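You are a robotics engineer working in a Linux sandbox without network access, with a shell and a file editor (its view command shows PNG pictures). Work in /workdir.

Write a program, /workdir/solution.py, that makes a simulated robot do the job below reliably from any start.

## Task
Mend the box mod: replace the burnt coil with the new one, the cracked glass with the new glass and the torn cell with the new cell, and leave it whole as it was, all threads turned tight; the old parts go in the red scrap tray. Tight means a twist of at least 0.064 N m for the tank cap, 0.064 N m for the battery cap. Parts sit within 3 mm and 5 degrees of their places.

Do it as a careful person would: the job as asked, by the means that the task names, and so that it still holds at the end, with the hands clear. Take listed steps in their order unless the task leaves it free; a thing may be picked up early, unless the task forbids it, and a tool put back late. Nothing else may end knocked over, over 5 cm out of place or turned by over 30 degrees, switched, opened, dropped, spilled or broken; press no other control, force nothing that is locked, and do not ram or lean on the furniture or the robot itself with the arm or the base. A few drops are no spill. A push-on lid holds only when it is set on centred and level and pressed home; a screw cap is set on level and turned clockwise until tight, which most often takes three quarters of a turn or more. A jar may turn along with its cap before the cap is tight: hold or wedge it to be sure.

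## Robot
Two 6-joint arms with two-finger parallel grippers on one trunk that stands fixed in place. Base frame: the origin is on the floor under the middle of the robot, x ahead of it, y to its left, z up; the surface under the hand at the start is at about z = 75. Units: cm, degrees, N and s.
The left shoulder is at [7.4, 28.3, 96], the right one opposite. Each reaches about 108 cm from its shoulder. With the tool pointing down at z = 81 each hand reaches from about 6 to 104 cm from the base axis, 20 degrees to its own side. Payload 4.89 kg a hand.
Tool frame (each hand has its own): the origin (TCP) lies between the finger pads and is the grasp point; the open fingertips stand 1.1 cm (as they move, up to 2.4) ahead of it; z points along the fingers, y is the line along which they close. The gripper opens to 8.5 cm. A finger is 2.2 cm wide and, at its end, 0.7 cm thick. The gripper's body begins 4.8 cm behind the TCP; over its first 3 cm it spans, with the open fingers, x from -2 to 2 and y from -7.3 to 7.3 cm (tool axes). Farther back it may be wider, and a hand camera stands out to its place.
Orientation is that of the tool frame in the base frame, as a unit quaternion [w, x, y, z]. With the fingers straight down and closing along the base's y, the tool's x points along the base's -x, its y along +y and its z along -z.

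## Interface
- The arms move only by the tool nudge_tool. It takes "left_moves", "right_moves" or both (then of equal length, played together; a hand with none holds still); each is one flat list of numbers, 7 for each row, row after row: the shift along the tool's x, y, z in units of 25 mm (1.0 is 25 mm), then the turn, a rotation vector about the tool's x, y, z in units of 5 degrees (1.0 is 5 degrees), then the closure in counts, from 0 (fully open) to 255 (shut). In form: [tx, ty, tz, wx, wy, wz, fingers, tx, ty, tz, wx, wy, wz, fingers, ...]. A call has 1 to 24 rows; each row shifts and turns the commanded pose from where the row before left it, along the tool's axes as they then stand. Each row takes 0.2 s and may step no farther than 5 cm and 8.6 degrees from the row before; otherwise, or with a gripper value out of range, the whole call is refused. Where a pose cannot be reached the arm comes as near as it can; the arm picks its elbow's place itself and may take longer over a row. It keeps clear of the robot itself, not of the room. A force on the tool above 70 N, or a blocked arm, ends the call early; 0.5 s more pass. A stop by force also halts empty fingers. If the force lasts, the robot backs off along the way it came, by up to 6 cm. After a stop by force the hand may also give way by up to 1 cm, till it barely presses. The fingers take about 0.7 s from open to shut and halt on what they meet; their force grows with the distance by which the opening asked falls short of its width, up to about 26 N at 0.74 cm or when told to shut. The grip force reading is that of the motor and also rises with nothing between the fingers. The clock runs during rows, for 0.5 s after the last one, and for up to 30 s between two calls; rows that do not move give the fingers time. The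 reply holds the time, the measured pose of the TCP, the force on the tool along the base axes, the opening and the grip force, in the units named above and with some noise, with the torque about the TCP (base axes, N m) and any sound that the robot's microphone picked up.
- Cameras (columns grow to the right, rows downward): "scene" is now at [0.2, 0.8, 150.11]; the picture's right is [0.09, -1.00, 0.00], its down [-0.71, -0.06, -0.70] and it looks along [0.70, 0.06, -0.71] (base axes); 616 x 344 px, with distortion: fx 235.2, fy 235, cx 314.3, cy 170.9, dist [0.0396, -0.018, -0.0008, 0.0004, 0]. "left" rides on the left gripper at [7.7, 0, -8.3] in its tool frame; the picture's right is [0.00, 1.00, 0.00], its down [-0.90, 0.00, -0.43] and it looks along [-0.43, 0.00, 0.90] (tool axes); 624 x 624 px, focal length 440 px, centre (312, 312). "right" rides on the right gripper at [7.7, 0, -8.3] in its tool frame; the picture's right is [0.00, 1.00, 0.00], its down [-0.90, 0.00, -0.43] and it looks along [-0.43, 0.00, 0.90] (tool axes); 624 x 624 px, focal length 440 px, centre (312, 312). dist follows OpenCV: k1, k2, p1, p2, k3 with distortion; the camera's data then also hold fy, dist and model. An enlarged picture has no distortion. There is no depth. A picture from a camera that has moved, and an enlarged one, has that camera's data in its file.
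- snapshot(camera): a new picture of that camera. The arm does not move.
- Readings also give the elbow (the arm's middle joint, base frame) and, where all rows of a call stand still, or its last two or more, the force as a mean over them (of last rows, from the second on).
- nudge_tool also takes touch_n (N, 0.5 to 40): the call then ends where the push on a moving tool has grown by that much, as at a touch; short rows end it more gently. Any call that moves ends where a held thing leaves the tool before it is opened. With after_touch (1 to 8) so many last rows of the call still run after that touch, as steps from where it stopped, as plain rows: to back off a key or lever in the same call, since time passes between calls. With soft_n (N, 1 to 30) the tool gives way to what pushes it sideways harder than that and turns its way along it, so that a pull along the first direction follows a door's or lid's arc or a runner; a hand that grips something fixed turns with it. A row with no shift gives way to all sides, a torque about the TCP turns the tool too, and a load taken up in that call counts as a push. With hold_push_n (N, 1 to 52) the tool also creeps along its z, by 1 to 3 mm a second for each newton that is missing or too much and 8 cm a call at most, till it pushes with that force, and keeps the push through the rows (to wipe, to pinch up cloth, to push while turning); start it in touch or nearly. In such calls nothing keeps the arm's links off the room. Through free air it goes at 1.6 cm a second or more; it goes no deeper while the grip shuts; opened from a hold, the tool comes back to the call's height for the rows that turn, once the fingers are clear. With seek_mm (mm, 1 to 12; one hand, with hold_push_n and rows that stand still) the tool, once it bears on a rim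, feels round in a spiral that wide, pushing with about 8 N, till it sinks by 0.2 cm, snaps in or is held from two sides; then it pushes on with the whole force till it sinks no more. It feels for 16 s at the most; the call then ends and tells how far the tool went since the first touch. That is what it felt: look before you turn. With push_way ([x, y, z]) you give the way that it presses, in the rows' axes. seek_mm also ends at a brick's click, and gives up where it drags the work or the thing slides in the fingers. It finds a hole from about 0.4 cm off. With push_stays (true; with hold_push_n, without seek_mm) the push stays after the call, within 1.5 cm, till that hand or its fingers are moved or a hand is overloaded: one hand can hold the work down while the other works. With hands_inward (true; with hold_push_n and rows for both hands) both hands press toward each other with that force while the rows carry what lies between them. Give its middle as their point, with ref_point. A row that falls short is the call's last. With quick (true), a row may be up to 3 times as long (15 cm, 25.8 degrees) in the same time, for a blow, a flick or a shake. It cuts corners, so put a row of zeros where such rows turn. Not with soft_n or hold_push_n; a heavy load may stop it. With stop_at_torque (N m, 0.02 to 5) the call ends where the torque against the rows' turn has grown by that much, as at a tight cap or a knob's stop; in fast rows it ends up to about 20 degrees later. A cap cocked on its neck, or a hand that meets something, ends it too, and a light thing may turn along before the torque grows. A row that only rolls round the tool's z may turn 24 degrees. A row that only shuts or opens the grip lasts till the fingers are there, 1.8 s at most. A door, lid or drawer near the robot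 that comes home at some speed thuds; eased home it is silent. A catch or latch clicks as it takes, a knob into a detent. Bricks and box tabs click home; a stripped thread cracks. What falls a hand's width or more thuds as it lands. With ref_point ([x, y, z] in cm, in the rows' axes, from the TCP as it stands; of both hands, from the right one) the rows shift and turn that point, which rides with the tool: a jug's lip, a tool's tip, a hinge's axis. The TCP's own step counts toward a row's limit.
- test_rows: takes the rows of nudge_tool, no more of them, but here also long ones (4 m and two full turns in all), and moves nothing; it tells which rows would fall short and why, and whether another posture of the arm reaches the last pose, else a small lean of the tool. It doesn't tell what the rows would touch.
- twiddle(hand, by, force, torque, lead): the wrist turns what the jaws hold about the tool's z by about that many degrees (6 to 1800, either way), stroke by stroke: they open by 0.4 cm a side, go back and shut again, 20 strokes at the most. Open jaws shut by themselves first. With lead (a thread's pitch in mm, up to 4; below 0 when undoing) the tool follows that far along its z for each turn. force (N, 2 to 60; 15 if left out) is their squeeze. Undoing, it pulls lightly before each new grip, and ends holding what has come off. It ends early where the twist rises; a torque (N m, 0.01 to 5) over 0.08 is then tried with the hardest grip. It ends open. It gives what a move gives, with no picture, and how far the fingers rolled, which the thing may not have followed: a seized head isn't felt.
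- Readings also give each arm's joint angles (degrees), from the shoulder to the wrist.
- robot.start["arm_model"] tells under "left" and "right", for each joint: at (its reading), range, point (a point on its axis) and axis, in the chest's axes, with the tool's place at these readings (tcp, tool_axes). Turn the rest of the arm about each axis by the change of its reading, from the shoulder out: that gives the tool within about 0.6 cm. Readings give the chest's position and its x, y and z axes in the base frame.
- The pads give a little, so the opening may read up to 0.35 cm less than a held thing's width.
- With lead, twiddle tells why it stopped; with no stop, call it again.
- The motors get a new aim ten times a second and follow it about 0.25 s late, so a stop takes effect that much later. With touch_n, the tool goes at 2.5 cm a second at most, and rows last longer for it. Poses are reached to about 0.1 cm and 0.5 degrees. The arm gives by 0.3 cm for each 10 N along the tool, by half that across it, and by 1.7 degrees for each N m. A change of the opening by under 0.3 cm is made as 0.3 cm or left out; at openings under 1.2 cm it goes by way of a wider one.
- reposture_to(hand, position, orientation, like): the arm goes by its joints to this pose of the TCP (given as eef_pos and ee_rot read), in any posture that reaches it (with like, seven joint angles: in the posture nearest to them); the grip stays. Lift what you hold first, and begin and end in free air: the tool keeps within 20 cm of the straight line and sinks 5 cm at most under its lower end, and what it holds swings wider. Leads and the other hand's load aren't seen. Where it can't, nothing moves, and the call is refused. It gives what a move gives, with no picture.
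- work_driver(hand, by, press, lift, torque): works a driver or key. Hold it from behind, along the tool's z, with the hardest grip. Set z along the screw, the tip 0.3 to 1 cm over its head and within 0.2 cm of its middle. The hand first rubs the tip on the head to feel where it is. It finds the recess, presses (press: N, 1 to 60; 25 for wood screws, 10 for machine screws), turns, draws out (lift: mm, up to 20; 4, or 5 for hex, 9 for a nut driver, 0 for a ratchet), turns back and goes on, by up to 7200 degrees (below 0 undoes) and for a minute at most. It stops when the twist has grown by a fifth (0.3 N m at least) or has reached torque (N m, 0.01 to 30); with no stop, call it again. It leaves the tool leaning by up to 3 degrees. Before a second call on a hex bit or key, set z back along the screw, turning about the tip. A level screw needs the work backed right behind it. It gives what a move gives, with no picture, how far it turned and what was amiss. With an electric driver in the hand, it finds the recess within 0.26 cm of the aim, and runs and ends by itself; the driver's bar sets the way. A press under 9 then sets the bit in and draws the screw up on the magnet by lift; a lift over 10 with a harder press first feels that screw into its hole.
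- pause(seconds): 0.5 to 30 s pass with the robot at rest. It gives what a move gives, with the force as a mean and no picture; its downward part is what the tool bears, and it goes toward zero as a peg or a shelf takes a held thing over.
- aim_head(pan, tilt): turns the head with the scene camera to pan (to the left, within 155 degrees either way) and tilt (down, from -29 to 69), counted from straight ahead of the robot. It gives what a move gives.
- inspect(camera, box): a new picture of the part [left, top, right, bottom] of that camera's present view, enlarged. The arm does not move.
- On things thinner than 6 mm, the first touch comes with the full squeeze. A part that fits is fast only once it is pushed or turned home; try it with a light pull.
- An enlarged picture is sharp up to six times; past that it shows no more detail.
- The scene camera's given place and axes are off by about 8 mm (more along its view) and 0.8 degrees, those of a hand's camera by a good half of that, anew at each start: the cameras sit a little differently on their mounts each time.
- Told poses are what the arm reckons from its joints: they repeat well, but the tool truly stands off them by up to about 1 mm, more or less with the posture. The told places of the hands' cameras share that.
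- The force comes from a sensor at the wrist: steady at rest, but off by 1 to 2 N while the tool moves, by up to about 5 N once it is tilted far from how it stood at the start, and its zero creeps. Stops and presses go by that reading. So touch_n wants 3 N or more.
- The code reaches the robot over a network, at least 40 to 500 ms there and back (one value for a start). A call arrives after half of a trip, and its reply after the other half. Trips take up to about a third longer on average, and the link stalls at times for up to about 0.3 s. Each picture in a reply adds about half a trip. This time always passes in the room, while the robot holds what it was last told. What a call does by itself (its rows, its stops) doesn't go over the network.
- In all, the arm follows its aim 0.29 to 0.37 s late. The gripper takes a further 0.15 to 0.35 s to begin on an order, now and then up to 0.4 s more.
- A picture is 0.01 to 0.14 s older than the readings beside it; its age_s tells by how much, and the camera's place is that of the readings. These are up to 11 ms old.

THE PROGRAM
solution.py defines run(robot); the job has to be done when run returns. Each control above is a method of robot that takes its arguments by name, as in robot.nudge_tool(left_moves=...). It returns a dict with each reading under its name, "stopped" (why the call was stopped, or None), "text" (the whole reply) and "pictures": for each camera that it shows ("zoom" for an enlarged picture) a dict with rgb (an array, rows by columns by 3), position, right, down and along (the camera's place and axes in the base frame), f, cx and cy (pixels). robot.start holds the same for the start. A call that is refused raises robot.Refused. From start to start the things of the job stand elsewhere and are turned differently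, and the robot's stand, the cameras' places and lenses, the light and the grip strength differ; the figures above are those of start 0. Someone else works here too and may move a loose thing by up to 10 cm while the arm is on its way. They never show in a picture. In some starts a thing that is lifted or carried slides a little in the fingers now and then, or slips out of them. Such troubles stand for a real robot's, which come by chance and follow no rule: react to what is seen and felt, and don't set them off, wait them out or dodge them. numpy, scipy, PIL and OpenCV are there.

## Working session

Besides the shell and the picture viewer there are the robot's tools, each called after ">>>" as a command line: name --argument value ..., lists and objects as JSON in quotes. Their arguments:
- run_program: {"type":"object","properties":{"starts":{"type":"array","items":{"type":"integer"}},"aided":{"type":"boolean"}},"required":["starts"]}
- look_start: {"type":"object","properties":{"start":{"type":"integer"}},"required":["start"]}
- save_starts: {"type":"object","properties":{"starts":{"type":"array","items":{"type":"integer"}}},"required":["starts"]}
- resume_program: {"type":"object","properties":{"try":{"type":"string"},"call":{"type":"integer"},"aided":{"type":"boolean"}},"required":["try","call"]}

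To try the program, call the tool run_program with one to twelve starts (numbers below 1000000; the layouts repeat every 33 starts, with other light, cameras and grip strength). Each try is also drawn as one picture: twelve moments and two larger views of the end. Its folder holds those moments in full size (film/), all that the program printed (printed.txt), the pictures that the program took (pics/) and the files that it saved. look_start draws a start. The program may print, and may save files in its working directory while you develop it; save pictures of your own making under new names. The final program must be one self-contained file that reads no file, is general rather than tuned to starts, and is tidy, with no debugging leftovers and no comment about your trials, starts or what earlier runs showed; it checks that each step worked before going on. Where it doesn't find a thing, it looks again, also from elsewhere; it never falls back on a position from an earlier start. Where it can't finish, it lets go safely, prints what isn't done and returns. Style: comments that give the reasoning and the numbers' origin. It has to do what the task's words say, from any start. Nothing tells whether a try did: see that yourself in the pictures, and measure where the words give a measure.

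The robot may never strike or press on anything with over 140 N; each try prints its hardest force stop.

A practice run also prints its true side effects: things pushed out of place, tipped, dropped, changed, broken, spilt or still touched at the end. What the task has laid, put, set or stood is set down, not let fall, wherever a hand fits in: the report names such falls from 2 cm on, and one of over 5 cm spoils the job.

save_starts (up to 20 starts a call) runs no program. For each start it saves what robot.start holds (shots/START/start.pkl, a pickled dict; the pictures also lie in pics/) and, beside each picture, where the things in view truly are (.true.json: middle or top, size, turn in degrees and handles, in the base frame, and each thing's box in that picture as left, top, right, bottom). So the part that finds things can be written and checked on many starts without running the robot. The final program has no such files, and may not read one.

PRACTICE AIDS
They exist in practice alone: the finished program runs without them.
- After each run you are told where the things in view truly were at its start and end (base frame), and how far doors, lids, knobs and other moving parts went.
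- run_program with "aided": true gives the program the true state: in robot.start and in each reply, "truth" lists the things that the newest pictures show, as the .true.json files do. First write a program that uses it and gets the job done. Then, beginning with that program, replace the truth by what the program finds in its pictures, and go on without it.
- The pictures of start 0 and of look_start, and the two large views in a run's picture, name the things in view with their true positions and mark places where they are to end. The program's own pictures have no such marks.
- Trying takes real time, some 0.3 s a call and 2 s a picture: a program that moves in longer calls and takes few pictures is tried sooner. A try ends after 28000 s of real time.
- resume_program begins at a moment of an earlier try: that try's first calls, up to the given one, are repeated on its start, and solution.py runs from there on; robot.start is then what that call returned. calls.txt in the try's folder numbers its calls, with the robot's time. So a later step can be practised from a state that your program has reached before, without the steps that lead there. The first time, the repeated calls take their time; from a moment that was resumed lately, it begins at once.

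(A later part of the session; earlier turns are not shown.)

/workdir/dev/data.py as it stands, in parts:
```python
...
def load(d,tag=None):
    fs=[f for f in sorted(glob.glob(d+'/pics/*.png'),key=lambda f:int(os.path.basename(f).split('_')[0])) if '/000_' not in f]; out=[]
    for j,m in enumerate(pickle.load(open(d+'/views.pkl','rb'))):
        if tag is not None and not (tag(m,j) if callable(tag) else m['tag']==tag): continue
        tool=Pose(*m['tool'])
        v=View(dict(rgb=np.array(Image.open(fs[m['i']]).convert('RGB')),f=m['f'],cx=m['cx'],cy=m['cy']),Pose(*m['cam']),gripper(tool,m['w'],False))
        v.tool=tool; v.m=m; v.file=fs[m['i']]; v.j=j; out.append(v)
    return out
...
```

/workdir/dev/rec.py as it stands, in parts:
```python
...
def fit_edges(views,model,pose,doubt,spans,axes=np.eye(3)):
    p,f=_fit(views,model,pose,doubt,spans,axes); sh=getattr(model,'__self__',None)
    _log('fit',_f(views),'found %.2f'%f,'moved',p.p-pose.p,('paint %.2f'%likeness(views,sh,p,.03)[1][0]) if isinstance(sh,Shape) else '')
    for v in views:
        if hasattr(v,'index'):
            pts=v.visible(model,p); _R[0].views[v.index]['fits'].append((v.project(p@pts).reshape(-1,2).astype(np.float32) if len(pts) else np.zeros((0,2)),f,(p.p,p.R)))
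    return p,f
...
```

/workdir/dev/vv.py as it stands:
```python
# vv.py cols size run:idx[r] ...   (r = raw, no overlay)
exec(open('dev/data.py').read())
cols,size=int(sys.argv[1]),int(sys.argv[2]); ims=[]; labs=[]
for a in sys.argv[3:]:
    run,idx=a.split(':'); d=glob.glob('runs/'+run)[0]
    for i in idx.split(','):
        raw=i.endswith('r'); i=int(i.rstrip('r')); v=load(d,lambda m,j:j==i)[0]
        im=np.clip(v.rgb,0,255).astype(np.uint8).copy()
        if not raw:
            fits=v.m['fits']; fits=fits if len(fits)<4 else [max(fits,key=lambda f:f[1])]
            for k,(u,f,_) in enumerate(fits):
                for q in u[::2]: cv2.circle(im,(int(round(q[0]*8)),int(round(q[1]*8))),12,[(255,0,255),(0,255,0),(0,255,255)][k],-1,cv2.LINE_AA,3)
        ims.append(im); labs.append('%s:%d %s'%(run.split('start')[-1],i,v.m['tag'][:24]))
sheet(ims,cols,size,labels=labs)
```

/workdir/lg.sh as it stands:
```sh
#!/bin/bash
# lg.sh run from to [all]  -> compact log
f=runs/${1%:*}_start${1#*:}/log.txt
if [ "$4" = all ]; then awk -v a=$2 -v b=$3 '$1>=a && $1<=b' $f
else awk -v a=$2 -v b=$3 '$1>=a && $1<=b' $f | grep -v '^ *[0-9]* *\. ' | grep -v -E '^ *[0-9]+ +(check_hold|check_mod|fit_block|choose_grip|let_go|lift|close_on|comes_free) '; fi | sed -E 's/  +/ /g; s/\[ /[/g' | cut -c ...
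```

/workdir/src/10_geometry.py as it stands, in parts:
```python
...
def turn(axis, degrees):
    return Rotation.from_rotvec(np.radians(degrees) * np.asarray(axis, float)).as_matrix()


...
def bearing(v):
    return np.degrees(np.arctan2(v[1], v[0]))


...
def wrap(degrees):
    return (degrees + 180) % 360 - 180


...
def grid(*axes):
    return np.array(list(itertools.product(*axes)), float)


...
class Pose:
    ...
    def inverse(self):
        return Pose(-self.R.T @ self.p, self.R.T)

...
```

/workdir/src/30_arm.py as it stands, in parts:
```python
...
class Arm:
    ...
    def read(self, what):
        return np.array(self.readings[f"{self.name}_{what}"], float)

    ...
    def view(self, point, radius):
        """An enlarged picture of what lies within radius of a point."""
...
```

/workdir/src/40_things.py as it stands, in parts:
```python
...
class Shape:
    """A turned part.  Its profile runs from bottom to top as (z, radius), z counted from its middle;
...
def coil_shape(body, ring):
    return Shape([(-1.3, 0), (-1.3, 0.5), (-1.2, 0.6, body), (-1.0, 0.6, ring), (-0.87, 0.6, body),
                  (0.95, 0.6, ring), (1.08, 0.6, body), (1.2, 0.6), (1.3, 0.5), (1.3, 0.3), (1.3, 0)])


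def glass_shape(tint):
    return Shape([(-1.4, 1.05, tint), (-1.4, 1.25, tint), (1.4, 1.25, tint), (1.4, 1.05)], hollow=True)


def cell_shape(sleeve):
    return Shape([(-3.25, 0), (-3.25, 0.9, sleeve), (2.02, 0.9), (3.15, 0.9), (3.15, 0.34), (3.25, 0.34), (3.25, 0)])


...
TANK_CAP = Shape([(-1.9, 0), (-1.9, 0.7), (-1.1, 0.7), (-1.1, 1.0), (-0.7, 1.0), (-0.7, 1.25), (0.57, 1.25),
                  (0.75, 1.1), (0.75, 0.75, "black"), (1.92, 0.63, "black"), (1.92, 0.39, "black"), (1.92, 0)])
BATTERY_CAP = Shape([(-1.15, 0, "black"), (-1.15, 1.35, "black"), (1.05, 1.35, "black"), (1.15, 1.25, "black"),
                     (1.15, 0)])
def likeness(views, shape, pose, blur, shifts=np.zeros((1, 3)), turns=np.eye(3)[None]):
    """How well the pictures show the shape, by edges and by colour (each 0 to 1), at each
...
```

```bash
cd /workdir; export OMP_NUM_THREADS=1 OPENBLAS_NUM_THREADS=1; cat > dev/t_hold.py <<'EOF'
exec(open('dev/data.py').read())
SH={'tank cap':TANK_CAP,'battery cap':BATTERY_CAP,'burnt coil':coil_shape('dark',None),'cracked glass':glass_shape('orange'),'torn cell':cell_shape('orange'),'new coil':coil_shape(None,'red'),'new glass':glass_shape('pale blue'),'new cell':cell_shape('green')}
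def tilt_of(h): return bearing([-h.z[2],h.z[0]])
def cases(runs):
    for d in sorted(sum((glob.glob('runs/%s_*'%a) for a in runs),[])):
        V=pickle.load(open(d+'/views.pkl','rb')); prev={}; want={}
        for j,m in enumerate(V):
            for n,(seated,pose,held) in m['parts'].items():
                if not held: prev.pop(n,None); continue
                prev.setdefault(n,held)
                if m['radius']<6 and m['tag'].startswith(('lift','set_down','lower')) and not (d.endswith('026_start3') and j in(28,29)) and not (d.endswith('026_start4') and j>=70): want[j]=(n,Pose(*prev[n]))
        for v in load(d,lambda m,j:j in want): yield d[5:],v,*want[v.j]
def hold(view,shape,held,wp,pen):
    tool,pose=view.tool,view.tool@held
    trials=grid(np.arange(-0.4,0.41,0.1),np.arange(-0.5,1.0,0.1),np.arange(-25,26,5))
    shifts=trials[:,:1]*tool.x+trials[:,1:2]*tool.z
    turns=Rotation.from_rotvec(trials[:,2:]*tool.y,degrees=True).as_matrix()
    e,p=likeness([view],shape,pose,0.05,shifts,turns); out=[]
    for w,q in zip(wp,pen):
        best=np.argmax(e+w*p-q*np.tanh(np.linalg.norm(trials/(0.5,1,20),axis=1)))
        P=Pose(pose.p+shifts[best],turns[best]@pose.R)
        P,found=fit_edges([view],shape.edges,P,(0.05,0,0.05,0,2,0),(0.08,0.05,0.04,0.03),tool.R)
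        out.append((tool.inverse()@P,found))
    return out
if __name__=='__main__':
    from collections import defaultdict
    R=defaultdict(list); rng=np.random.default_rng(0); WP=(1,.3,0,.3,0); PEN=(.15,.1,.1,.04,.04)
    for d,v,n,held in cases(sys.argv[1:]):
        for k in range(2):
            prior=held if k==0 else Pose(held.p+(rng.uniform(-.15,.15),0,-rng.uniform(.2,.5)),turn(Y,rng.uniform(-15,15))@held.R)
            R[n,k].append([(np.hypot(*(h.p-held.p)[[0,2]]),abs(wrap(tilt_of(h)-tilt_of(held))),f) for h,f in hold(v,SH[n],prior,WP,PEN)])
    for key in sorted(R):
        a=np.array(R[key]); print(key[0].ljust(14),key[1],len(a),' | '.join('bad %2d tilt %.1f f %.2f'%(((a[:,i,0]>.35)|(a[:,i,1]>5)).sum(),np.median(a[:,i,1]),a[:,i,2].min()) for i in range(len(WP))))
EOF
time python3 dev/t_hold.py 025 026; python3 dev/vv.py 4 330 026_start4:65r,66r,67r,68r,69r,70r 026_start3:52r,53r
```

```text
battery cap    0 22 bad  0 tilt 0.2 f 0.68 | bad  0 tilt 0.2 f 0.68 | bad  0 tilt 0.2 f 0.68 | bad  0 tilt 0.2 f 0.68 | bad  0 tilt 0.2 f 0.68
battery cap    1 22 bad  1 tilt 0.3 f 0.48 | bad  0 tilt 0.3 f 0.47 | bad  0 tilt 0.3 f 0.47 | bad  0 tilt 0.3 f 0.47 | bad  2 tilt 0.4 f 0.47
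burnt coil     0 15 bad  8 tilt 7.7 f 0.37 | bad 11 tilt 13.6 f 0.36 | bad 13 tilt 14.4 f 0.35 | bad 13 tilt 14.2 f 0.33 | bad 13 tilt 19.9 f 0.35
burnt coil     1 15 bad 13 tilt 10.7 f 0.29 | bad 14 tilt 13.3 f 0.37 | bad 15 tilt 15.8 f 0.34 | bad 14 tilt 14.9 f 0.37 | bad 15 tilt 23.2 f 0.32
cracked glass  0 18 bad  0 tilt 0.1 f 0.72 | bad  0 tilt 0.1 f 0.72 | bad  0 tilt 0.1 f 0.72 | bad  0 tilt 0.1 f 0.72 | bad  0 tilt 0.1 f 0.72
cracked glass  1 18 bad  3 tilt 1.8 f 0.43 | bad  0 tilt 0.1 f 0.48 | bad  0 tilt 0.1 f 0.46 | bad  0 tilt 0.1 f 0.46 | bad  0 tilt 0.1 f 0.46
new cell       0 19 bad  1 tilt 0.4 f 0.32 | bad  0 tilt 0.3 f 0.32 | bad  0 tilt 0.3 f 0.32 | bad  4 tilt 0.5 f 0.26 | bad  6 tilt 0.5 f 0.26
new cell       1 19 bad  4 tilt 0.6 f 0.35 | bad  4 tilt 0.6 f 0.35 | bad  7 tilt 1.2 f 0.35 | bad  5 tilt 0.8 f 0.35 | bad  8 tilt 1.5 f 0.35
new coil       0 40 bad  2 tilt 0.5 f 0.56 | bad  5 tilt 0.5 f 0.48 | bad 17 tilt 2.9 f 0.34 | bad 12 tilt 0.9 f 0.47 | bad 24 tilt 5.7 f 0.34
new coil       1 40 bad 12 tilt 1.5 f 0.37 | bad 12 tilt 1.4 f 0.37 | bad 21 tilt 5.4 f 0.31 | bad 17 tilt 1.9 f 0.37 | bad 25 tilt 7.4 f 0.37
new glass      0 20 bad  0 tilt 0.1 f 0.71 | bad  0 tilt 0.1 f 0.71 | bad  0 tilt 0.1 f 0.71 | bad  0 tilt 0.1 f 0.71 | bad  0 tilt 0.1 f 0.71
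new glass      1 20 bad  2 tilt 0.1 f 0.42 | bad  2 tilt 0.1 f 0.42 | bad  2 tilt 0.2 f 0.50 | bad  3 tilt 0.1 f 0.42 | bad  3 tilt 0.2 f 0.41
tank cap       0 38 bad  1 tilt 0.9 f 0.36 | bad  0 tilt 0.8 f 0.43 | bad  0 tilt 0.8 f 0.43 | bad  0 tilt 0.6 f 0.46 | bad  0 tilt 0.7 f 0.46
tank cap       1 38 bad 14 tilt 2.8 f 0.35 | bad  5 tilt 1.3 f 0.33 | bad  6 tilt 1.4 f 0.34 | bad  3 tilt 1.1 f 0.38 | bad  3 tilt 1.1 f 0.38
torn cell      0 8 bad  0 tilt 0.5 f 0.36 | bad  0 tilt 0.4 f 0.42 | bad  0 tilt 0.4 f 0.42 | bad  1 tilt 0.4 f 0.41 | bad  0 tilt 0.4 f 0.42
torn cell      1 8 bad  1 tilt 0.7 f 0.41 | bad  2 tilt 1.2 f 0.41 | bad  1 tilt 1.9 f 0.33 | bad  2 tilt 1.1 f 0.33 | bad  3 tilt 2.3 f 0.33
real	1m25.075s
user	1m24.984s
sys	0m2.283s
```

View /tmp/m.png

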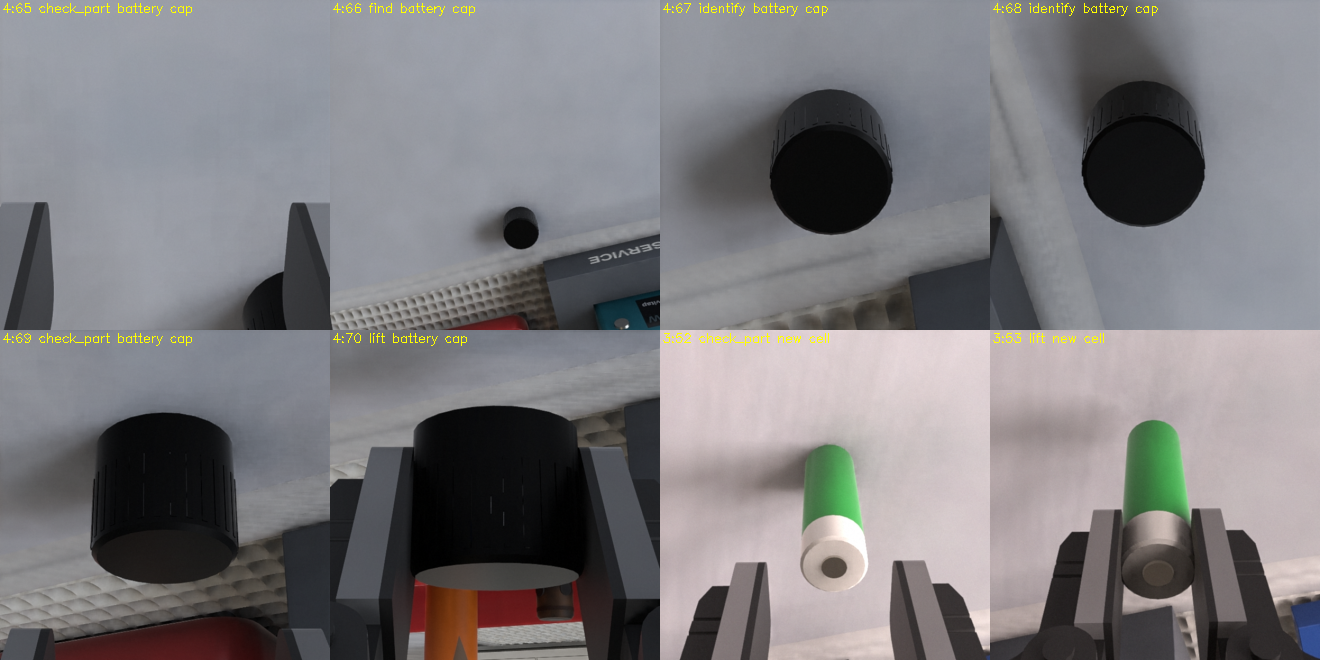

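```bash
cd /workdir; export OMP_NUM_THREADS=1 OPENBLAS_NUM_THREADS=1; cat > dev/t_hold2.py <<'EOF'
exec(open('dev/t_hold.py').read().split("if __name__")[0])
SH['burnt coil']=Shape([(-1.3,0),(-1.3,.5),(-1.2,.6,'dark'),(1.2,.6),(1.3,.5),(1.3,.3),(1.3,0)])
def cands(view,shape,held,wp):
    tool,pose=view.tool,view.tool@held
    trials=grid(np.arange(-0.3,0.31,0.1),np.arange(-0.4,0.9,0.1),np.arange(-20,21,4))
    shifts=trials[:,:1]*tool.x+trials[:,1:2]*tool.z
    turns=Rotation.from_rotvec(trials[:,2:]*tool.y,degrees=True).as_matrix()
    e,p=likeness([view],shape,pose,0.04,shifts,turns); s=e+wp*p
    starts=[pose]
    for _ in range(8):
        b=np.argmax(s); starts.append(Pose(pose.p+shifts[b],turns[b]@pose.R))
        s[np.linalg.norm((trials-trials[b])/(.25,.25,9),axis=1)<1]=-1
    out=[]
    for P in starts:
        P,f=fit_edges([view],shape.edges,P,(0.08,0,0.08,0,3,0),(0.08,0.05,0.04,0.03),tool.R)
        e,p=likeness([view],shape,P,0.015); h=tool.inverse()@P
        out.append((h,f,e[0],p[0],np.linalg.norm(np.r_[(h.p-held.p)/.5,wrap(tilt_of(h)-tilt_of(held))/15])))
    return out
rng=np.random.default_rng(0); R=[]
for d,v,n,held in cases(sys.argv[2:]):
    if v.j%2!=int(sys.argv[1]): continue
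    for k in range(2):
        prior=held if k==0 else Pose(held.p+(rng.uniform(-.15,.15),0,-rng.uniform(.2,.5)),turn(Y,rng.uniform(-15,15))@held.R)
        R.append((d,v.j,v.m['tag'],n,k,np.array([(np.hypot(*(h.p-held.p)[[0,2]]),wrap(tilt_of(h)-tilt_of(held)),*r) for h,*r in cands(v,SH[n],prior,.5)])))
pickle.dump(R,open('/tmp/h%s.pkl'%sys.argv[1],'wb'))
EOF
python3 dev/t_hold2.py 0 025 026 & python3 dev/t_hold2.py 1 025 026; wait; cat > /tmp/t.py <<'EOF'
import pickle,numpy as np,itertools
from collections import Counter
R=pickle.load(open('/tmp/h0.pkl','rb'))+pickle.load(open('/tmp/h1.pkl','rb'))
bad=lambda r:r[0]>.35 or abs(r[1])>5
print('oracle',Counter((n,k) for d,j,t,n,k,a in R if all(bad(r) for r in a)))
res=[]
for wf,we,wp,pen in itertools.product((0,1),(0,.5,1),(0,.3,.6),(.03,.07,.12)):
    c=Counter((n,k) for d,j,t,n,k,a in R if bad(a[np.argmax(wf*a[:,2]+we*a[:,3]+wp*a[:,4]-pen*np.tanh(2*a[:,5]))]))
    res.append((sum(v*(1 if k[1] else 4) for k,v in c.items()),wf,we,wp,pen,dict(c)))
for r in sorted(res,key=lambda r:r[0])[:6]: print(r)
EOF
python3 /tmp/t.py
```

```text
oracle Counter()
(15, 0, 1, 0.3, 0.12, {('new coil', 1): 1, ('tank cap', 1): 3, ('burnt coil', 1): 4, ('new cell', 1): 2, ('new cell', 0): 1, ('torn cell', 1): 1})
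(15, 1, 1, 0.6, 0.12, {('new coil', 1): 2, ('burnt coil', 1): 3, ('new cell', 1): 4, ('new cell', 0): 1, ('torn cell', 1): 1, ('tank cap', 1): 1})
(16, 0, 1, 0, 0.12, {('new coil', 1): 3, ('tank cap', 1): 3, ('burnt coil', 1): 5, ('new cell', 1): 4, ('torn cell', 1): 1})
(16, 1, 0.5, 0.6, 0.12, {('new coil', 1): 3, ('burnt coil', 1): 3, ('tank cap', 1): 2, ('new cell', 1): 3, ('new cell', 0): 1, ('torn cell', 1): 1})
(17, 1, 0.5, 0.3, 0.12, {('new coil', 1): 3, ('burnt coil', 1): 3, ('tank cap', 1): 2, ('new cell', 1): 4, ('new cell', 0): 1, ('torn cell', 1): 1})
(17, 1, 1, 0.3, 0.12, {('new coil', 1): 2, ('burnt coil', 1): 3, ('new cell', 1): 3, ('new cell', 0): 2, ('torn cell', 1): 1})
```

```bash
cd /workdir; cat > /tmp/t.py <<'EOF'
import pickle,numpy as np
np.set_printoptions(precision=2,suppress=True,linewidth=200)
R=pickle.load(open('/tmp/h0.pkl','rb'))+pickle.load(open('/tmp/h1.pkl','rb'))
bad=lambda r:r[0]>.35 or abs(r[1])>5
from collections import defaultdict
T=defaultdict(list)
for d,j,t,n,k,a in R:
    s=a[:,2]+a[:,3]+.6*a[:,4]-.14*np.tanh(2*a[:,5]); b=np.argmax(s)
    if bad(a[b]):
        g=max((i for i in range(len(a)) if not bad(a[i])),key=lambda i:s[i]); print(d,j,t,k,a[b],a[g])
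    else: T[n].append(a[b,:3])
for n,a in T.items(): a=np.array(a); print(n,'tilt mean %.1f sd %.1f max %.1f'%(a[:,1].mean(),a[:,1].std(),abs(a[:,1]).max()),'found min %.2f'%a[:,2].min())
EOF
python3 /tmp/t.py
```

```text
025_start1 32 set_down new coil 1 [ 0.11 -7.94  0.56  0.56  0.    0.9 ] [0.05 3.22 0.51 0.44 0.07 1.38]
025_start16 24 lift burnt coil 1 [ 0.36 -1.9   0.56  0.56  0.92  1.04] [ 0.07 -2.03  0.48  0.52  0.93  1.26]
025_start2 36 set_down burnt coil 1 [ 0.63 -5.26  0.6   0.55  0.92  1.99] [ 0.3  -2.18  0.46  0.5   0.91  1.46]
026_start1 28 lift new coil 1 [ 0.37 -1.72  0.69  0.55  0.44  1.16] [0.05 0.21 0.63 0.57 0.41 1.33]
026_start17 56 set_down new cell 1 [ 0.65 -0.68  0.47  0.58  0.89  1.93] [ 0.17 -0.02  0.42  0.61  0.89  1.24]
026_start17 66 lift new cell 0 [0.44 2.15 0.55 0.58 0.85 0.89] [ 0.31 -0.31  0.43  0.58  0.8   0.62]
026_start17 66 lift new cell 1 [0.38 2.14 0.53 0.59 0.84 1.23] [0.24 0.98 0.38 0.57 0.82 1.04]
026_start8 44 lift burnt coil 1 [ 0.41 -3.08  0.56  0.48  0.99  1.56] [ 0.23 -1.33  0.49  0.46  0.99  1.19]
026_start0 47 lift torn cell 1 [0.4  1.73 0.64 0.68 0.81 0.57] [0.23 1.33 0.61 0.67 0.81 0.49]
026_start17 55 lift new cell 1 [ 0.41 -2.17  0.49  0.46  0.87  1.5 ] [ 0.16 -2.8   0.47  0.5   0.8   0.97]
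026_start4 51 lower_onto_mod tank cap 1 [ 0.27 12.53  0.49  0.46  0.86  0.13] [ 0.11 -0.22  0.54  0.51  0.83  1.11]
026_start8 79 lower_onto_mod new cell 1 [ 0.53 -7.64  0.79  0.69  0.6   0.85] [0.33 0.92 0.73 0.6  0.75 0.29]
tank cap tilt mean 0.9 sd 1.0 max 3.0 found min 0.47
cracked glass tilt mean 0.0 sd 0.1 max 0.4 found min 0.72
burnt coil tilt mean 0.5 sd 0.5 max 1.4 found min 0.48
new coil tilt mean -0.1 sd 0.8 max 2.1 found min 0.56
new glass tilt mean -0.0 sd 0.2 max 0.7 found min 0.71
battery cap tilt mean -0.2 sd 0.2 max 0.7 found min 0.68
new cell tilt mean 0.2 sd 0.6 max 2.3 found min 0.43
torn cell tilt mean 0.4 sd 1.4 max 4.6 found min 0.41
```

```bash
cd /workdir; for n in "new coil" "new glass" "new cell" "tank cap" "battery cap"; do echo -n "$n: "; grep -h -A5 "^ *[0-9]* *height_on_mod $n" runs/02[56]_*/log.txt | grep paint | sed -E 's/.*found ([0-9.]+).*paint ([0-9.]+)/\1\/\2/' | tr '\n' ' '; echo; done; for n in "new coil" "new glass" "new cell" "tank cap" "battery cap" "burnt coil" "cracked glass" "torn cell"; do echo -n "check_part $n: "; grep -h -A6 "^ *[0-9]* *check_part $n" runs/02[56]_*/log.txt | grep paint | sed -E 's/.*found ([0-9.]+).*paint ([0-9.]+)/\1\/\2/' | sort | uniq | tr '\n' ' ' | cut -c1-200; echo; done; echo check_mod; grep -h -A1 "^ *[0-9]* *check_mod" runs/02[56]_*/log.txt | grep found | sed -E 's/.*found ([0-9.]+).*/\1/' | sort | uniq -c | awk '{printf "%s:%s ",$2,$1}'; echo; echo find_mod; grep -h -B1 "= find_mod" runs/02[56]_*/log.txt | grep found | sed -E 's/.*found ([0-9.]+).*/\1/' | sort | tr '\n' ' '; ./lg.sh 026:0 560 600 | head -30
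```

```text
new coil: 0.71/0.73 0.73/0.86 0.77/0.73 0.69/0.86 0.75/0.98 0.69/0.87 0.67/0.90 0.75/0.88 
new glass: 0.91/0.29 0.40/0.28 0.83/0.56 0.86/0.57 0.76/0.46 0.90/0.60 0.91/0.49 
new cell: 0.73/0.00 0.74/0.00 0.71/0.00 0.74/0.00 0.82/0.00 0.74/0.00 
tank cap: 0.54/0.94 0.53/0.94 0.61/0.96 0.63/0.96 0.61/0.96 0.56/0.95 0.60/0.97 
battery cap: 0.87/0.85 0.82/0.94 0.54/0.91 0.76/0.95 0.85/0.89 
check_part new coil: 0.75/1.00 0.76/0.85 0.78/1.00 0.79/0.88 0.80/0.63 0.80/0.77 0.83/0.74 0.84/0.76 0.84/1.00 0.85/1.00 0.86/0.76 0.86/0.94 0.87/1.00 0.89/0.84 0.89/0.94 0.93/1.00 0.94/1.00 0.97/1.00 

check_part new glass: 0.32/0.00 0.71/0.63 0.81/0.59 0.83/0.78 0.83/0.84 0.84/0.57 0.84/0.65 0.84/0.70 0.88/0.50 0.89/0.88 0.90/0.90 0.92/0.86 0.92/0.90 

check_part new cell: 0.72/0.95 0.75/0.93 0.75/0.99 0.77/0.93 0.80/0.88 0.81/0.81 0.81/0.95 0.85/0.93 0.88/0.93 

check_part tank cap: 0.51/0.93 0.56/0.93 0.58/0.93 0.59/0.92 0.59/0.93 0.60/0.92 

check_part battery cap: 0.09/0.00 0.62/0.83 0.65/0.86 0.84/0.84 0.84/0.86 0.86/0.85 0.87/0.82 

check_part burnt coil: 0.24/0.66 0.31/0.00 0.51/0.00 0.55/0.00 0.56/0.00 0.56/0.01 0.57/0.00 0.57/0.01 0.59/0.00 0.60/0.00 0.63/0.00 0.64/0.00 0.64/0.89 0.67/0.18 0.67/0.20 0.68/0.86 0.69/0.96 0.72/0.22 0.73/0.23 0.73/0.30 

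check_part cracked glass: 0.07/0.00 0.17/0.48 0.77/0.84 0.78/0.93 0.82/0.36 0.82/0.88 0.82/0.92 0.83/0.41 0.83/1.00 0.84/0.36 0.84/0.91 0.84/0.93 0.85/0.40 0.85/0.48 0.85/0.62 0.85/0.81 0.85/0.89 0.85/0.98 0.86/0.82 0.86/0.95 

check_part torn cell: 0.62/0.93 0.65/0.95 0.68/0.91 0.69/0.85 0.69/0.93 0.69/0.98 0.71/0.75 0.73/0.84 0.73/0.89 0.74/0.94 0.78/0.74 0.78/0.88 

check_mod
0.35:1 0.36:6 0.37:2 0.38:3 0.39:3 0.40:6 0.41:4 0.42:9 0.43:4 0.44:2 0.45:5 0.46:4 0.47:5 0.48:6 0.49:2 0.50:4 0.51:3 0.52:4 0.53:4 0.54:7 0.55:3 0.56:4 0.57:3 0.58:4 0.59:7 0.60:4 0.61:1 0.62:3 0.63:3 0.66:1 
find_mod
0.40 0.41 0.42 0.43 0.43 0.48 0.48 0.48 0.50 0.51 0.51 0.55  562 fit (v73 v74) found 0.36 moved [0.03 -0.01 -0.05] paint 0.49
 562 fit (v73 v74) found 0.32 moved [0.01 -0.01 -0.05] paint 0.49
 562 = identify False 
 562 identify burnt coil [76.15 -17.53 77.05]
 568 fit (v75 v76) found 0.62 moved [0. 0. 0.02] paint 0.62
 568 fit (v75 v76) found 0.53 moved [-0. 0.01 -0.04] paint 0.63
 568 = identify True P[75.98 -18.16 77.06] z[-0. 0. 1.] 
 568 check_tray burnt coil
 568 scrap burnt coil
 568 = scrap True 
 568 check_part burnt coil
 571 fit (v77) found 0.59 moved [0.01 -0. 0. ] paint 0.00
 571 !! Mishap('the burnt coil is not where it was')
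 571 find burnt coil
 574 identify burnt coil [72.93 -22.91 77.05]
 580 fit (v79 v80) found 0.30 moved [-0.02 -0. 0.01] paint 0.68
 580 fit (v79 v80) found 0.32 moved [-0.02 -0.01 0.01] paint 0.67
 580 = identify False 
 580 identify burnt coil [76.2 -17.67 77.05]
 586 fit (v81 v82) found 0.60 moved [-0. -0. -0.02] paint 0.85
 586 fit (v81 v82) found 0.52 moved [-0.01 0. -0.06] paint 0.83
 586 = identify True P[75.98 -18.15 77.06] z[-0. -0. 1.] 
 586 check_tray burnt coil
 586 scrap burnt coil
 586 = scrap True 
 586 check_part burnt coil
 589 fit (v83) found 0.63 moved [-0.02 -0.01 -0. ] paint 0.00
 589 !! Mishap('the burnt coil is not where it was')
 589 find burnt coil
 592 identify burnt coil [76.19 -17.7 77.05]
```

```bash
cd /workdir && ls -la . src dev && wc -l src/*.py && cat src/00_head.py src/10_geometry.py src/20_vision.py
```

```text
.:
total 144
drwxr-xr-x  9 agent agent  4096 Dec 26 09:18 .
drwxr-xr-x 22 root  root   4096 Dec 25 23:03 ..
drwxr-xr-x  2 agent agent  4096 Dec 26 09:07 __pycache__
-rwxr-xr-x  1 agent agent   223 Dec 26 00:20 build.sh
drwxr-xr-x  2 agent agent  4096 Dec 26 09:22 dev
-rwxr-xr-x  1 agent agent   334 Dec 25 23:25 last.sh
-rwxr-xr-x  1 agent agent   386 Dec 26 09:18 lg.sh
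-rw-r--r--  1 agent agent   461 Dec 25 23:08 mont.py
drwxr-xr-x  2 agent agent  4096 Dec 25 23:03 pics
drwxr-xr-x 63 agent agent  4096 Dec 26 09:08 runs
drwxr-xr-x 31 agent agent  4096 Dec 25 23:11 shots
-rw-r--r--  1 agent agent 82377 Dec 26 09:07 solution.py
drwxr-xr-x  2 agent agent  4096 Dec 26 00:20 src
drwxr-xr-x  3 agent agent  4096 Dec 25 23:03 start0
-rw-r--r--  1 agent agent   537 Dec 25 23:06 summ.py

dev:
total 144
drwxr-xr-x 2 agent agent 4096 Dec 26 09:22 .
drwxr-xr-x 9 agent agent 4096 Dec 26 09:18 ..
-rw-r--r-- 1 agent agent 3257 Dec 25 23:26 base.py
-rw-r--r-- 1 agent agent 1427 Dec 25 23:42 c1.py
-rw-r--r-- 1 agent agent 2076 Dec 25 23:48 c2.py
-rw-r--r-- 1 agent agent 2955 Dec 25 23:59 data.py
-rw-r--r-- 1 agent agent  632 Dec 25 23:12 e1.py
-rw-r--r-- 1 agent agent  618 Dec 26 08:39 e10.py
-rw-r--r-- 1 agent agent 1009 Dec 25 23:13 e2.py
-rw-r--r-- 1 agent agent 1116 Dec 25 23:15 e3.py
-rw-r--r-- 1 agent agent  906 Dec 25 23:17 e4.py
-rw-r--r-- 1 agent agent 1593 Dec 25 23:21 e5.py
-rw-r--r-- 1 agent agent 2138 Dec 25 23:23 e6.py
-rw-r--r-- 1 agent agent 1695 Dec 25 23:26 e7.py
-rw-r--r-- 1 agent agent 1063 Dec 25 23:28 e8.py
-rw-r--r-- 1 agent agent  210 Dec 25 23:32 e9.py
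-rw-r--r-- 1 agent agent  523 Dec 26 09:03 ed.py
-rw-r--r-- 1 agent agent 3969 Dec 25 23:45 fing.py
-rw-r--r-- 1 agent agent 1073 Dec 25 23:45 fing2.py
-rw-r--r-- 1 agent agent 3693 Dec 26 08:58 new cell.pkl
-rw-r--r-- 1 agent agent 3693 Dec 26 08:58 new coil.pkl
-rw-r--r-- 1 agent agent 3693 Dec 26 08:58 new glass.pkl
-rw-r--r-- 1 agent agent 2768 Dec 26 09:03 plan.py
-rw-r--r-- 1 agent agent 5987 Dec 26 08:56 rec.py
-rw-r--r-- 1 agent agent 2055 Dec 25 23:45 sfm.py
-rw-r--r-- 1 agent agent  870 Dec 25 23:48 t_cal.py
-rw-r--r-- 1 agent agent  479 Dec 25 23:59 t_dims.py
-rw-r--r-- 1 agent agent 2369 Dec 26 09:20 t_hold.py
-rw-r--r-- 1 agent agent 1479 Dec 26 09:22 t_hold2.py
-rw-r--r-- 1 agent agent 1494 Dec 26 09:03 t_rand.py
-rw-r--r-- 1 agent agent  894 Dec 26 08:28 t_search.py
-rw-r--r-- 1 agent agent 1250 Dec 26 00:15 t_seed.py
-rw-r--r-- 1 agent agent  811 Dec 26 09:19 t_slide.py
-rw-r--r-- 1 agent agent  820 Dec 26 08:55 vv.py

src:
total 104
drwxr-xr-x 2 agent agent  4096 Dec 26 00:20 .
drwxr-xr-x 9 agent agent  4096 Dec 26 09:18 ..
-rw-r--r-- 1 agent agent   396 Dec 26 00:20 00_head.py
-rw-r--r-- 1 agent agent  4803 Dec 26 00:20 10_geometry.py
-rw-r--r-- 1 agent agent  6330 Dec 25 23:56 20_vision.py
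-rw-r--r-- 1 agent agent  8469 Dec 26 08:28 30_arm.py
-rw-r--r-- 1 agent agent 12065 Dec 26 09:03 40_things.py
-rw-r--r-- 1 agent agent  7117 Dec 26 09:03 50_bench.py
-rw-r--r-- 1 agent agent 13246 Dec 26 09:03 60_looking.py
-rw-r--r-- 1 agent agent 13126 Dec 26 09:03 70_handling.py
-rw-r--r-- 1 agent agent 10838 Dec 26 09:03 80_job.py
    7 src/00_head.py
  151 src/10_geometry.py
  128 src/20_vision.py
  180 src/30_arm.py
  231 src/40_things.py
  141 src/50_bench.py
  244 src/60_looking.py
  233 src/70_handling.py
  246 src/80_job.py
 1561 total
"""Mends the box mod: a new coil, glass and cell, both caps tight, the old parts in the scrap tray.

The head camera gives the rough layout; all else is measured by fitting outlines of the parts to
enlarged pictures of the hand cameras.  Parts that lie, or that one arm can't carry all the way,
are stood up or handed over on the bare table in front of the mod.  Units: cm, degrees, N, N m.
"""

import itertools

import cv2
import numpy as np
from scipy.spatial.transform import Rotation

X, Y, Z = np.eye(3)


class Trouble(Exception):
    """A step that could not be done; its text says which."""


class Mishap(Trouble):
    """Something is not as it was last seen; the step is tried again from a new look."""


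# ---------------------------------------------------------------- geometry

def unit(v):
    return v / np.maximum(np.linalg.norm(v, axis=-1, keepdims=True), 1e-9)


def turn(axis, degrees):
    return Rotation.from_rotvec(np.radians(degrees) * np.asarray(axis, float)).as_matrix()


def heading(degrees):
    return turn(Z, degrees) @ X


def bearing(v):
    return np.degrees(np.arctan2(v[1], v[0]))


def angle_between(a, b):
    return np.degrees(np.arccos(np.clip(unit(a) @ unit(b), -1, 1)))


def wrap(degrees):
    return (degrees + 180) % 360 - 180


def swing(a, b):
    """Rotation vector, in degrees, of the shortest turn from direction a to direction b."""
    return unit(np.cross(a, b)) * angle_between(a, b)


def flat(v):
    """Length of a vector's level part."""
    return np.hypot(v[0], v[1])


def grid(*axes):
    return np.array(list(itertools.product(*axes)), float)


def downward(yaw, lean=0.0):
    """Fingers down, the camera looking along `yaw`; a positive lean lifts the camera's side."""
    return turn(Z, yaw) @ np.diag([-1.0, 1.0, -1.0]) @ turn(Y, lean)


class Pose:
    def __init__(self, p=(0, 0, 0), R=np.eye(3)):
        self.p, self.R = np.array(p, float), np.array(R, float)
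        self.x, self.y, self.z = self.R.T

    def __matmul__(self, other):
        if isinstance(other, Pose):
            return Pose(self @ other.p, self.R @ other.R)
        return np.asarray(other) @ self.R.T + self.p

    def inverse(self):
        return Pose(-self.R.T @ self.p, self.R.T)

    def shifted(self, d):
        return Pose(self.p + d, self.R)

    def raised(self, height):
        return self.shifted(height * Z)


FLIP = Pose(R=turn(X, 180))
SKIN = 0.012        # rays pass this deep through a solid, so that it doesn't hide its own surface


class Box:
    """A block between two corners, given in the axes of `pose`."""

    def __init__(self, pose, low, high):
        self.pose = pose @ Pose(np.add(low, high) / 2)
        self.half = np.abs(np.subtract(high, low)) / 2

    def excess(self, local):
        return np.abs(local) - self.half

    def distance(self, points):
        """Distance from the surface, below zero inside."""
        q = self.excess((points - self.pose.p) @ self.pose.R)
        return np.linalg.norm(np.maximum(q, 0), axis=-1) + np.minimum(q.max(-1), 0)

    def slabs(self, start, way):
        way = np.where(np.abs(way) < 1e-9, 1e-9, way)
        reach = (self.half - SKIN) / np.abs(way)
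        return -start / way - reach, -start / way + reach

    def passage(self, start, way):
        """The multiples of `way` at which rays (in the solid's own axes) go in and come out."""
        near, far = self.slabs(start, way)
        return near.max(-1), far.min(-1)

    def points(self, spacing):
        local = grid(*(np.linspace(-h, h, int(2 * h / spacing) + 2) for h in self.half))
        return self.pose @ local[(np.abs(local) > self.half - 1e-6).any(1)]


class Drum(Box):
    """A cylinder along the z of `pose`."""

    def __init__(self, pose, low, high, radius):
        super().__init__(pose, (-radius, -radius, low), (radius, radius, high))

    def excess(self, local):
        across = np.hypot(local[..., 0], local[..., 1])
        return np.stack([across, np.abs(local[..., 2])], -1) - self.half[1:]

    def passage(self, start, way):
        near, far = self.slabs(start, way)
        pairs = (way, way), (start, way), (start, start)
        ww, sw, ss = (u[..., 0] * v[..., 0] + u[..., 1] * v[..., 1] for u, v in pairs)
        ww = np.maximum(ww, 1e-12)
        chord = np.sqrt(np.maximum(sw ** 2 - ww * (ss - (self.half[0] - SKIN) ** 2), 0))
        return np.maximum(near[..., 2], (-sw - chord) / ww), np.minimum(far[..., 2], (-sw + chord) / ww)

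    def points(self, spacing):
        ends = self.half[2]
        rows = grid(np.radians(np.arange(0, 360, 30)), np.linspace(-ends, ends, int(2 * ends / spacing) + 2))
        return self.pose @ np.c_[self.half[0] * np.cos(rows[:, 0]), self.half[0] * np.sin(rows[:, 0]), rows[:, 1]]


def clearance(points, solids):
    return min((solid.distance(points).min() for solid in solids), default=np.inf)


def hidden(points, eye, solids):
    """Which points the solids hide from an eye."""
    result = np.zeros(points.shape[:-1], bool)
    for solid in solids:
        near, far = solid.passage((points - solid.pose.p) @ solid.pose.R, (eye - points) @ solid.pose.R)
        result |= np.maximum(near, 0) < np.minimum(far, 1)
    return result


# ---------------------------------------------------------------- pictures and edge fitting
# A model is a function of the eye's place (in the thing's own axes) that returns the edges seen
# from there as short pieces, an array [piece, point, xyz].  Contrast is averaged along each piece
# before it is judged, so a true edge stands out from the mat's waffle whatever its sign.

PIECE = 5


def line(a, b, pieces):
    t = np.linspace(0, 1, pieces * PIECE).reshape(pieces, PIECE, 1)
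    return np.array(a) * (1 - t) + np.array(b) * t


def circle(z, radius, pieces=16):
    a = np.linspace(0, 2 * np.pi, pieces * PIECE, endpoint=False).reshape(pieces, PIECE)
    return np.stack([radius * np.cos(a), radius * np.sin(a), np.full_like(a, z)], -1)


class View:
    """An undistorted picture with its camera's pose and the solids that stand in its way."""

    def __init__(self, picture, camera, screens=()):
        self.rgb = np.asarray(picture["rgb"], np.float32)
        self.f, self.centre = picture["f"], np.array([picture["cx"], picture["cy"]])
        self.size = np.array(self.rgb.shape[1::-1])
        self.camera, self.screens = camera, list(screens)
        self.cache = {}

    def project(self, points):
        """Pixel indices (column, row); the told centre counts from the first pixel's corner."""
        q = (points - self.camera.p) @ self.camera.R
        return self.centre - 0.5 + self.f * q[..., :2] / np.maximum(q[..., 2:], 1e-3)

    def on_level(self, pixels, z):
        """Where the rays through these pixels meet the level z."""
        q = (np.asarray(pixels) + 0.5 - self.centre) / self.f
        way = np.concatenate([q, np.ones_like(q[..., :1])], -1) @ self.camera.R.T
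        return self.camera.p + way * (z - self.camera.p[2]) / np.minimum(way[..., 2:], -1e-3)

    def scale(self, point):
        """Pixels to the centimetre at a point."""
        return self.f / ((point - self.camera.p) @ self.camera.z)

    def inside(self, pixels, margin=2):
        return ((pixels > margin) & (pixels < self.size - 1 - margin)).all(-1)

    def sample(self, image, pixels):
        count = pixels[..., 0].size
        rows = np.resize(pixels.astype(np.float32), (count // 1024 + 1, 1024, 2))    # remap limits its sides
        values = cv2.remap(image, rows, None, cv2.INTER_LINEAR, borderMode=cv2.BORDER_REPLICATE)
        return values.reshape(rows.shape[0] * 1024, -1)[:count].reshape(*pixels.shape[:-1], -1)

    def blurred(self, sigma):
        if sigma not in self.cache:
            self.cache[sigma] = cv2.GaussianBlur(self.rgb, (0, 0), sigma)
        return self.cache[sigma]

    def visible(self, model, pose):
        """The model's pieces that show in this picture, in the thing's own axes."""
        pieces = model(pose.inverse() @ self.camera.p)
        points = pose @ pieces
        shown = self.inside(self.project(points)) & ~hidden(points, self.camera.p, self.screens)
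        return pieces[shown.all(1)]

    def normals(self, pixels):
        along = unit(np.gradient(pixels, axis=-2))
        return np.stack([-along[..., 1], along[..., 0]], -1)

    def contrast(self, points, blur):
        """How clearly each piece lies on an edge (0 to 1), for a blur in pixels."""
        blur = max(1, round(blur))
        pixels = self.project(points)
        across, image = self.normals(pixels) * blur, self.blurred(blur)
        step = (self.sample(image, pixels + across) - self.sample(image, pixels - across)).mean(-2)
        return np.tanh(np.linalg.norm(step, axis=-1) / 30)

    def nearest_edges(self, points, span):
        """For each piece the offset in pixels to the best edge within span, and its weight."""
        pixels = self.project(points)
        offsets = np.arange(-span - 1, span + 1.1, 0.5)
        lanes = pixels[:, :, None] + self.normals(pixels)[:, :, None] * offsets[:, None]
        profile = self.sample(self.blurred(0.9), lanes).mean(1)
        slope, offsets = np.linalg.norm(profile[:, 2:] - profile[:, :-2], axis=-1), offsets[1:-1]
        before, here, after = slope[:, :-2], slope[:, 1:-1], slope[:, 2:]
        peaks = np.where((here >= before) & (here > after), here, 0)
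        best = np.arange(len(slope)), np.argmax(np.sqrt(peaks) * np.exp(-(offsets[1:-1] / span) ** 2), 1)
        bend = np.minimum(before + after - 2 * here, -1e-6)
        exact = offsets[1:-1] + 0.25 * np.clip((before - after) / bend, -1, 1)
        return exact[best], np.tanh(peaks[best] / 5)


def nudged(pose, step, axes):
    """A pose after a shift (cm) and a turn about its origin (degrees), both along `axes`."""
    return Pose(pose.p + axes @ step[:3], turn(axes @ step[3:], 1) @ pose.R)


def fit_edges(views, model, pose, doubt, spans, axes=np.eye(3)):
    """Draws a model onto the pictures' edges by robust least squares.

    doubt: how far the pose may be off in each of the six ways of nudged(); 0 holds that way.
    spans: how far (cm) edges are sought in each round.
    Returns the pose and the share of the model's pieces that have found an edge."""
    doubt, state, found = np.array(doubt, float), np.zeros(6), 0.0
    for span in spans:
        now = nudged(pose, state * doubt, axes)
        slopes, gaps, weights = [], [], []
        for view in views:
            pieces = view.visible(model, now)
            if not len(pieces):
                continue
            scale, pixels = view.scale(now.p), view.project(now @ pieces)
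            gap, weight = view.nearest_edges(now @ pieces, max(2, round(span * scale)))
            moved = [view.project(nudged(now, 0.01 * way, axes) @ pieces) - pixels for way in np.diag(doubt)]
            slopes.append((np.array(moved) * view.normals(pixels)).sum(-1).mean(-1).T / (0.01 * scale))
            gaps.append(gap / scale)
            weights.append(weight)
        if not gaps:
            break
        slopes, gaps, weights = np.vstack(slopes), np.hstack(gaps), np.hstack(weights)
        noise, step = span / 3, np.zeros(6)
        for _ in range(6):
            trust = weights / (noise ** 2 + (gaps - slopes @ step) ** 2)
            step = np.linalg.solve((slopes.T * trust) @ slopes + np.eye(6), slopes.T @ (trust * gaps) - state)
        state += step
        found = float(np.mean(weights * (np.abs(gaps - slopes @ step) < span * 0.6)))
    return nudged(pose, state * doubt, axes), found
```

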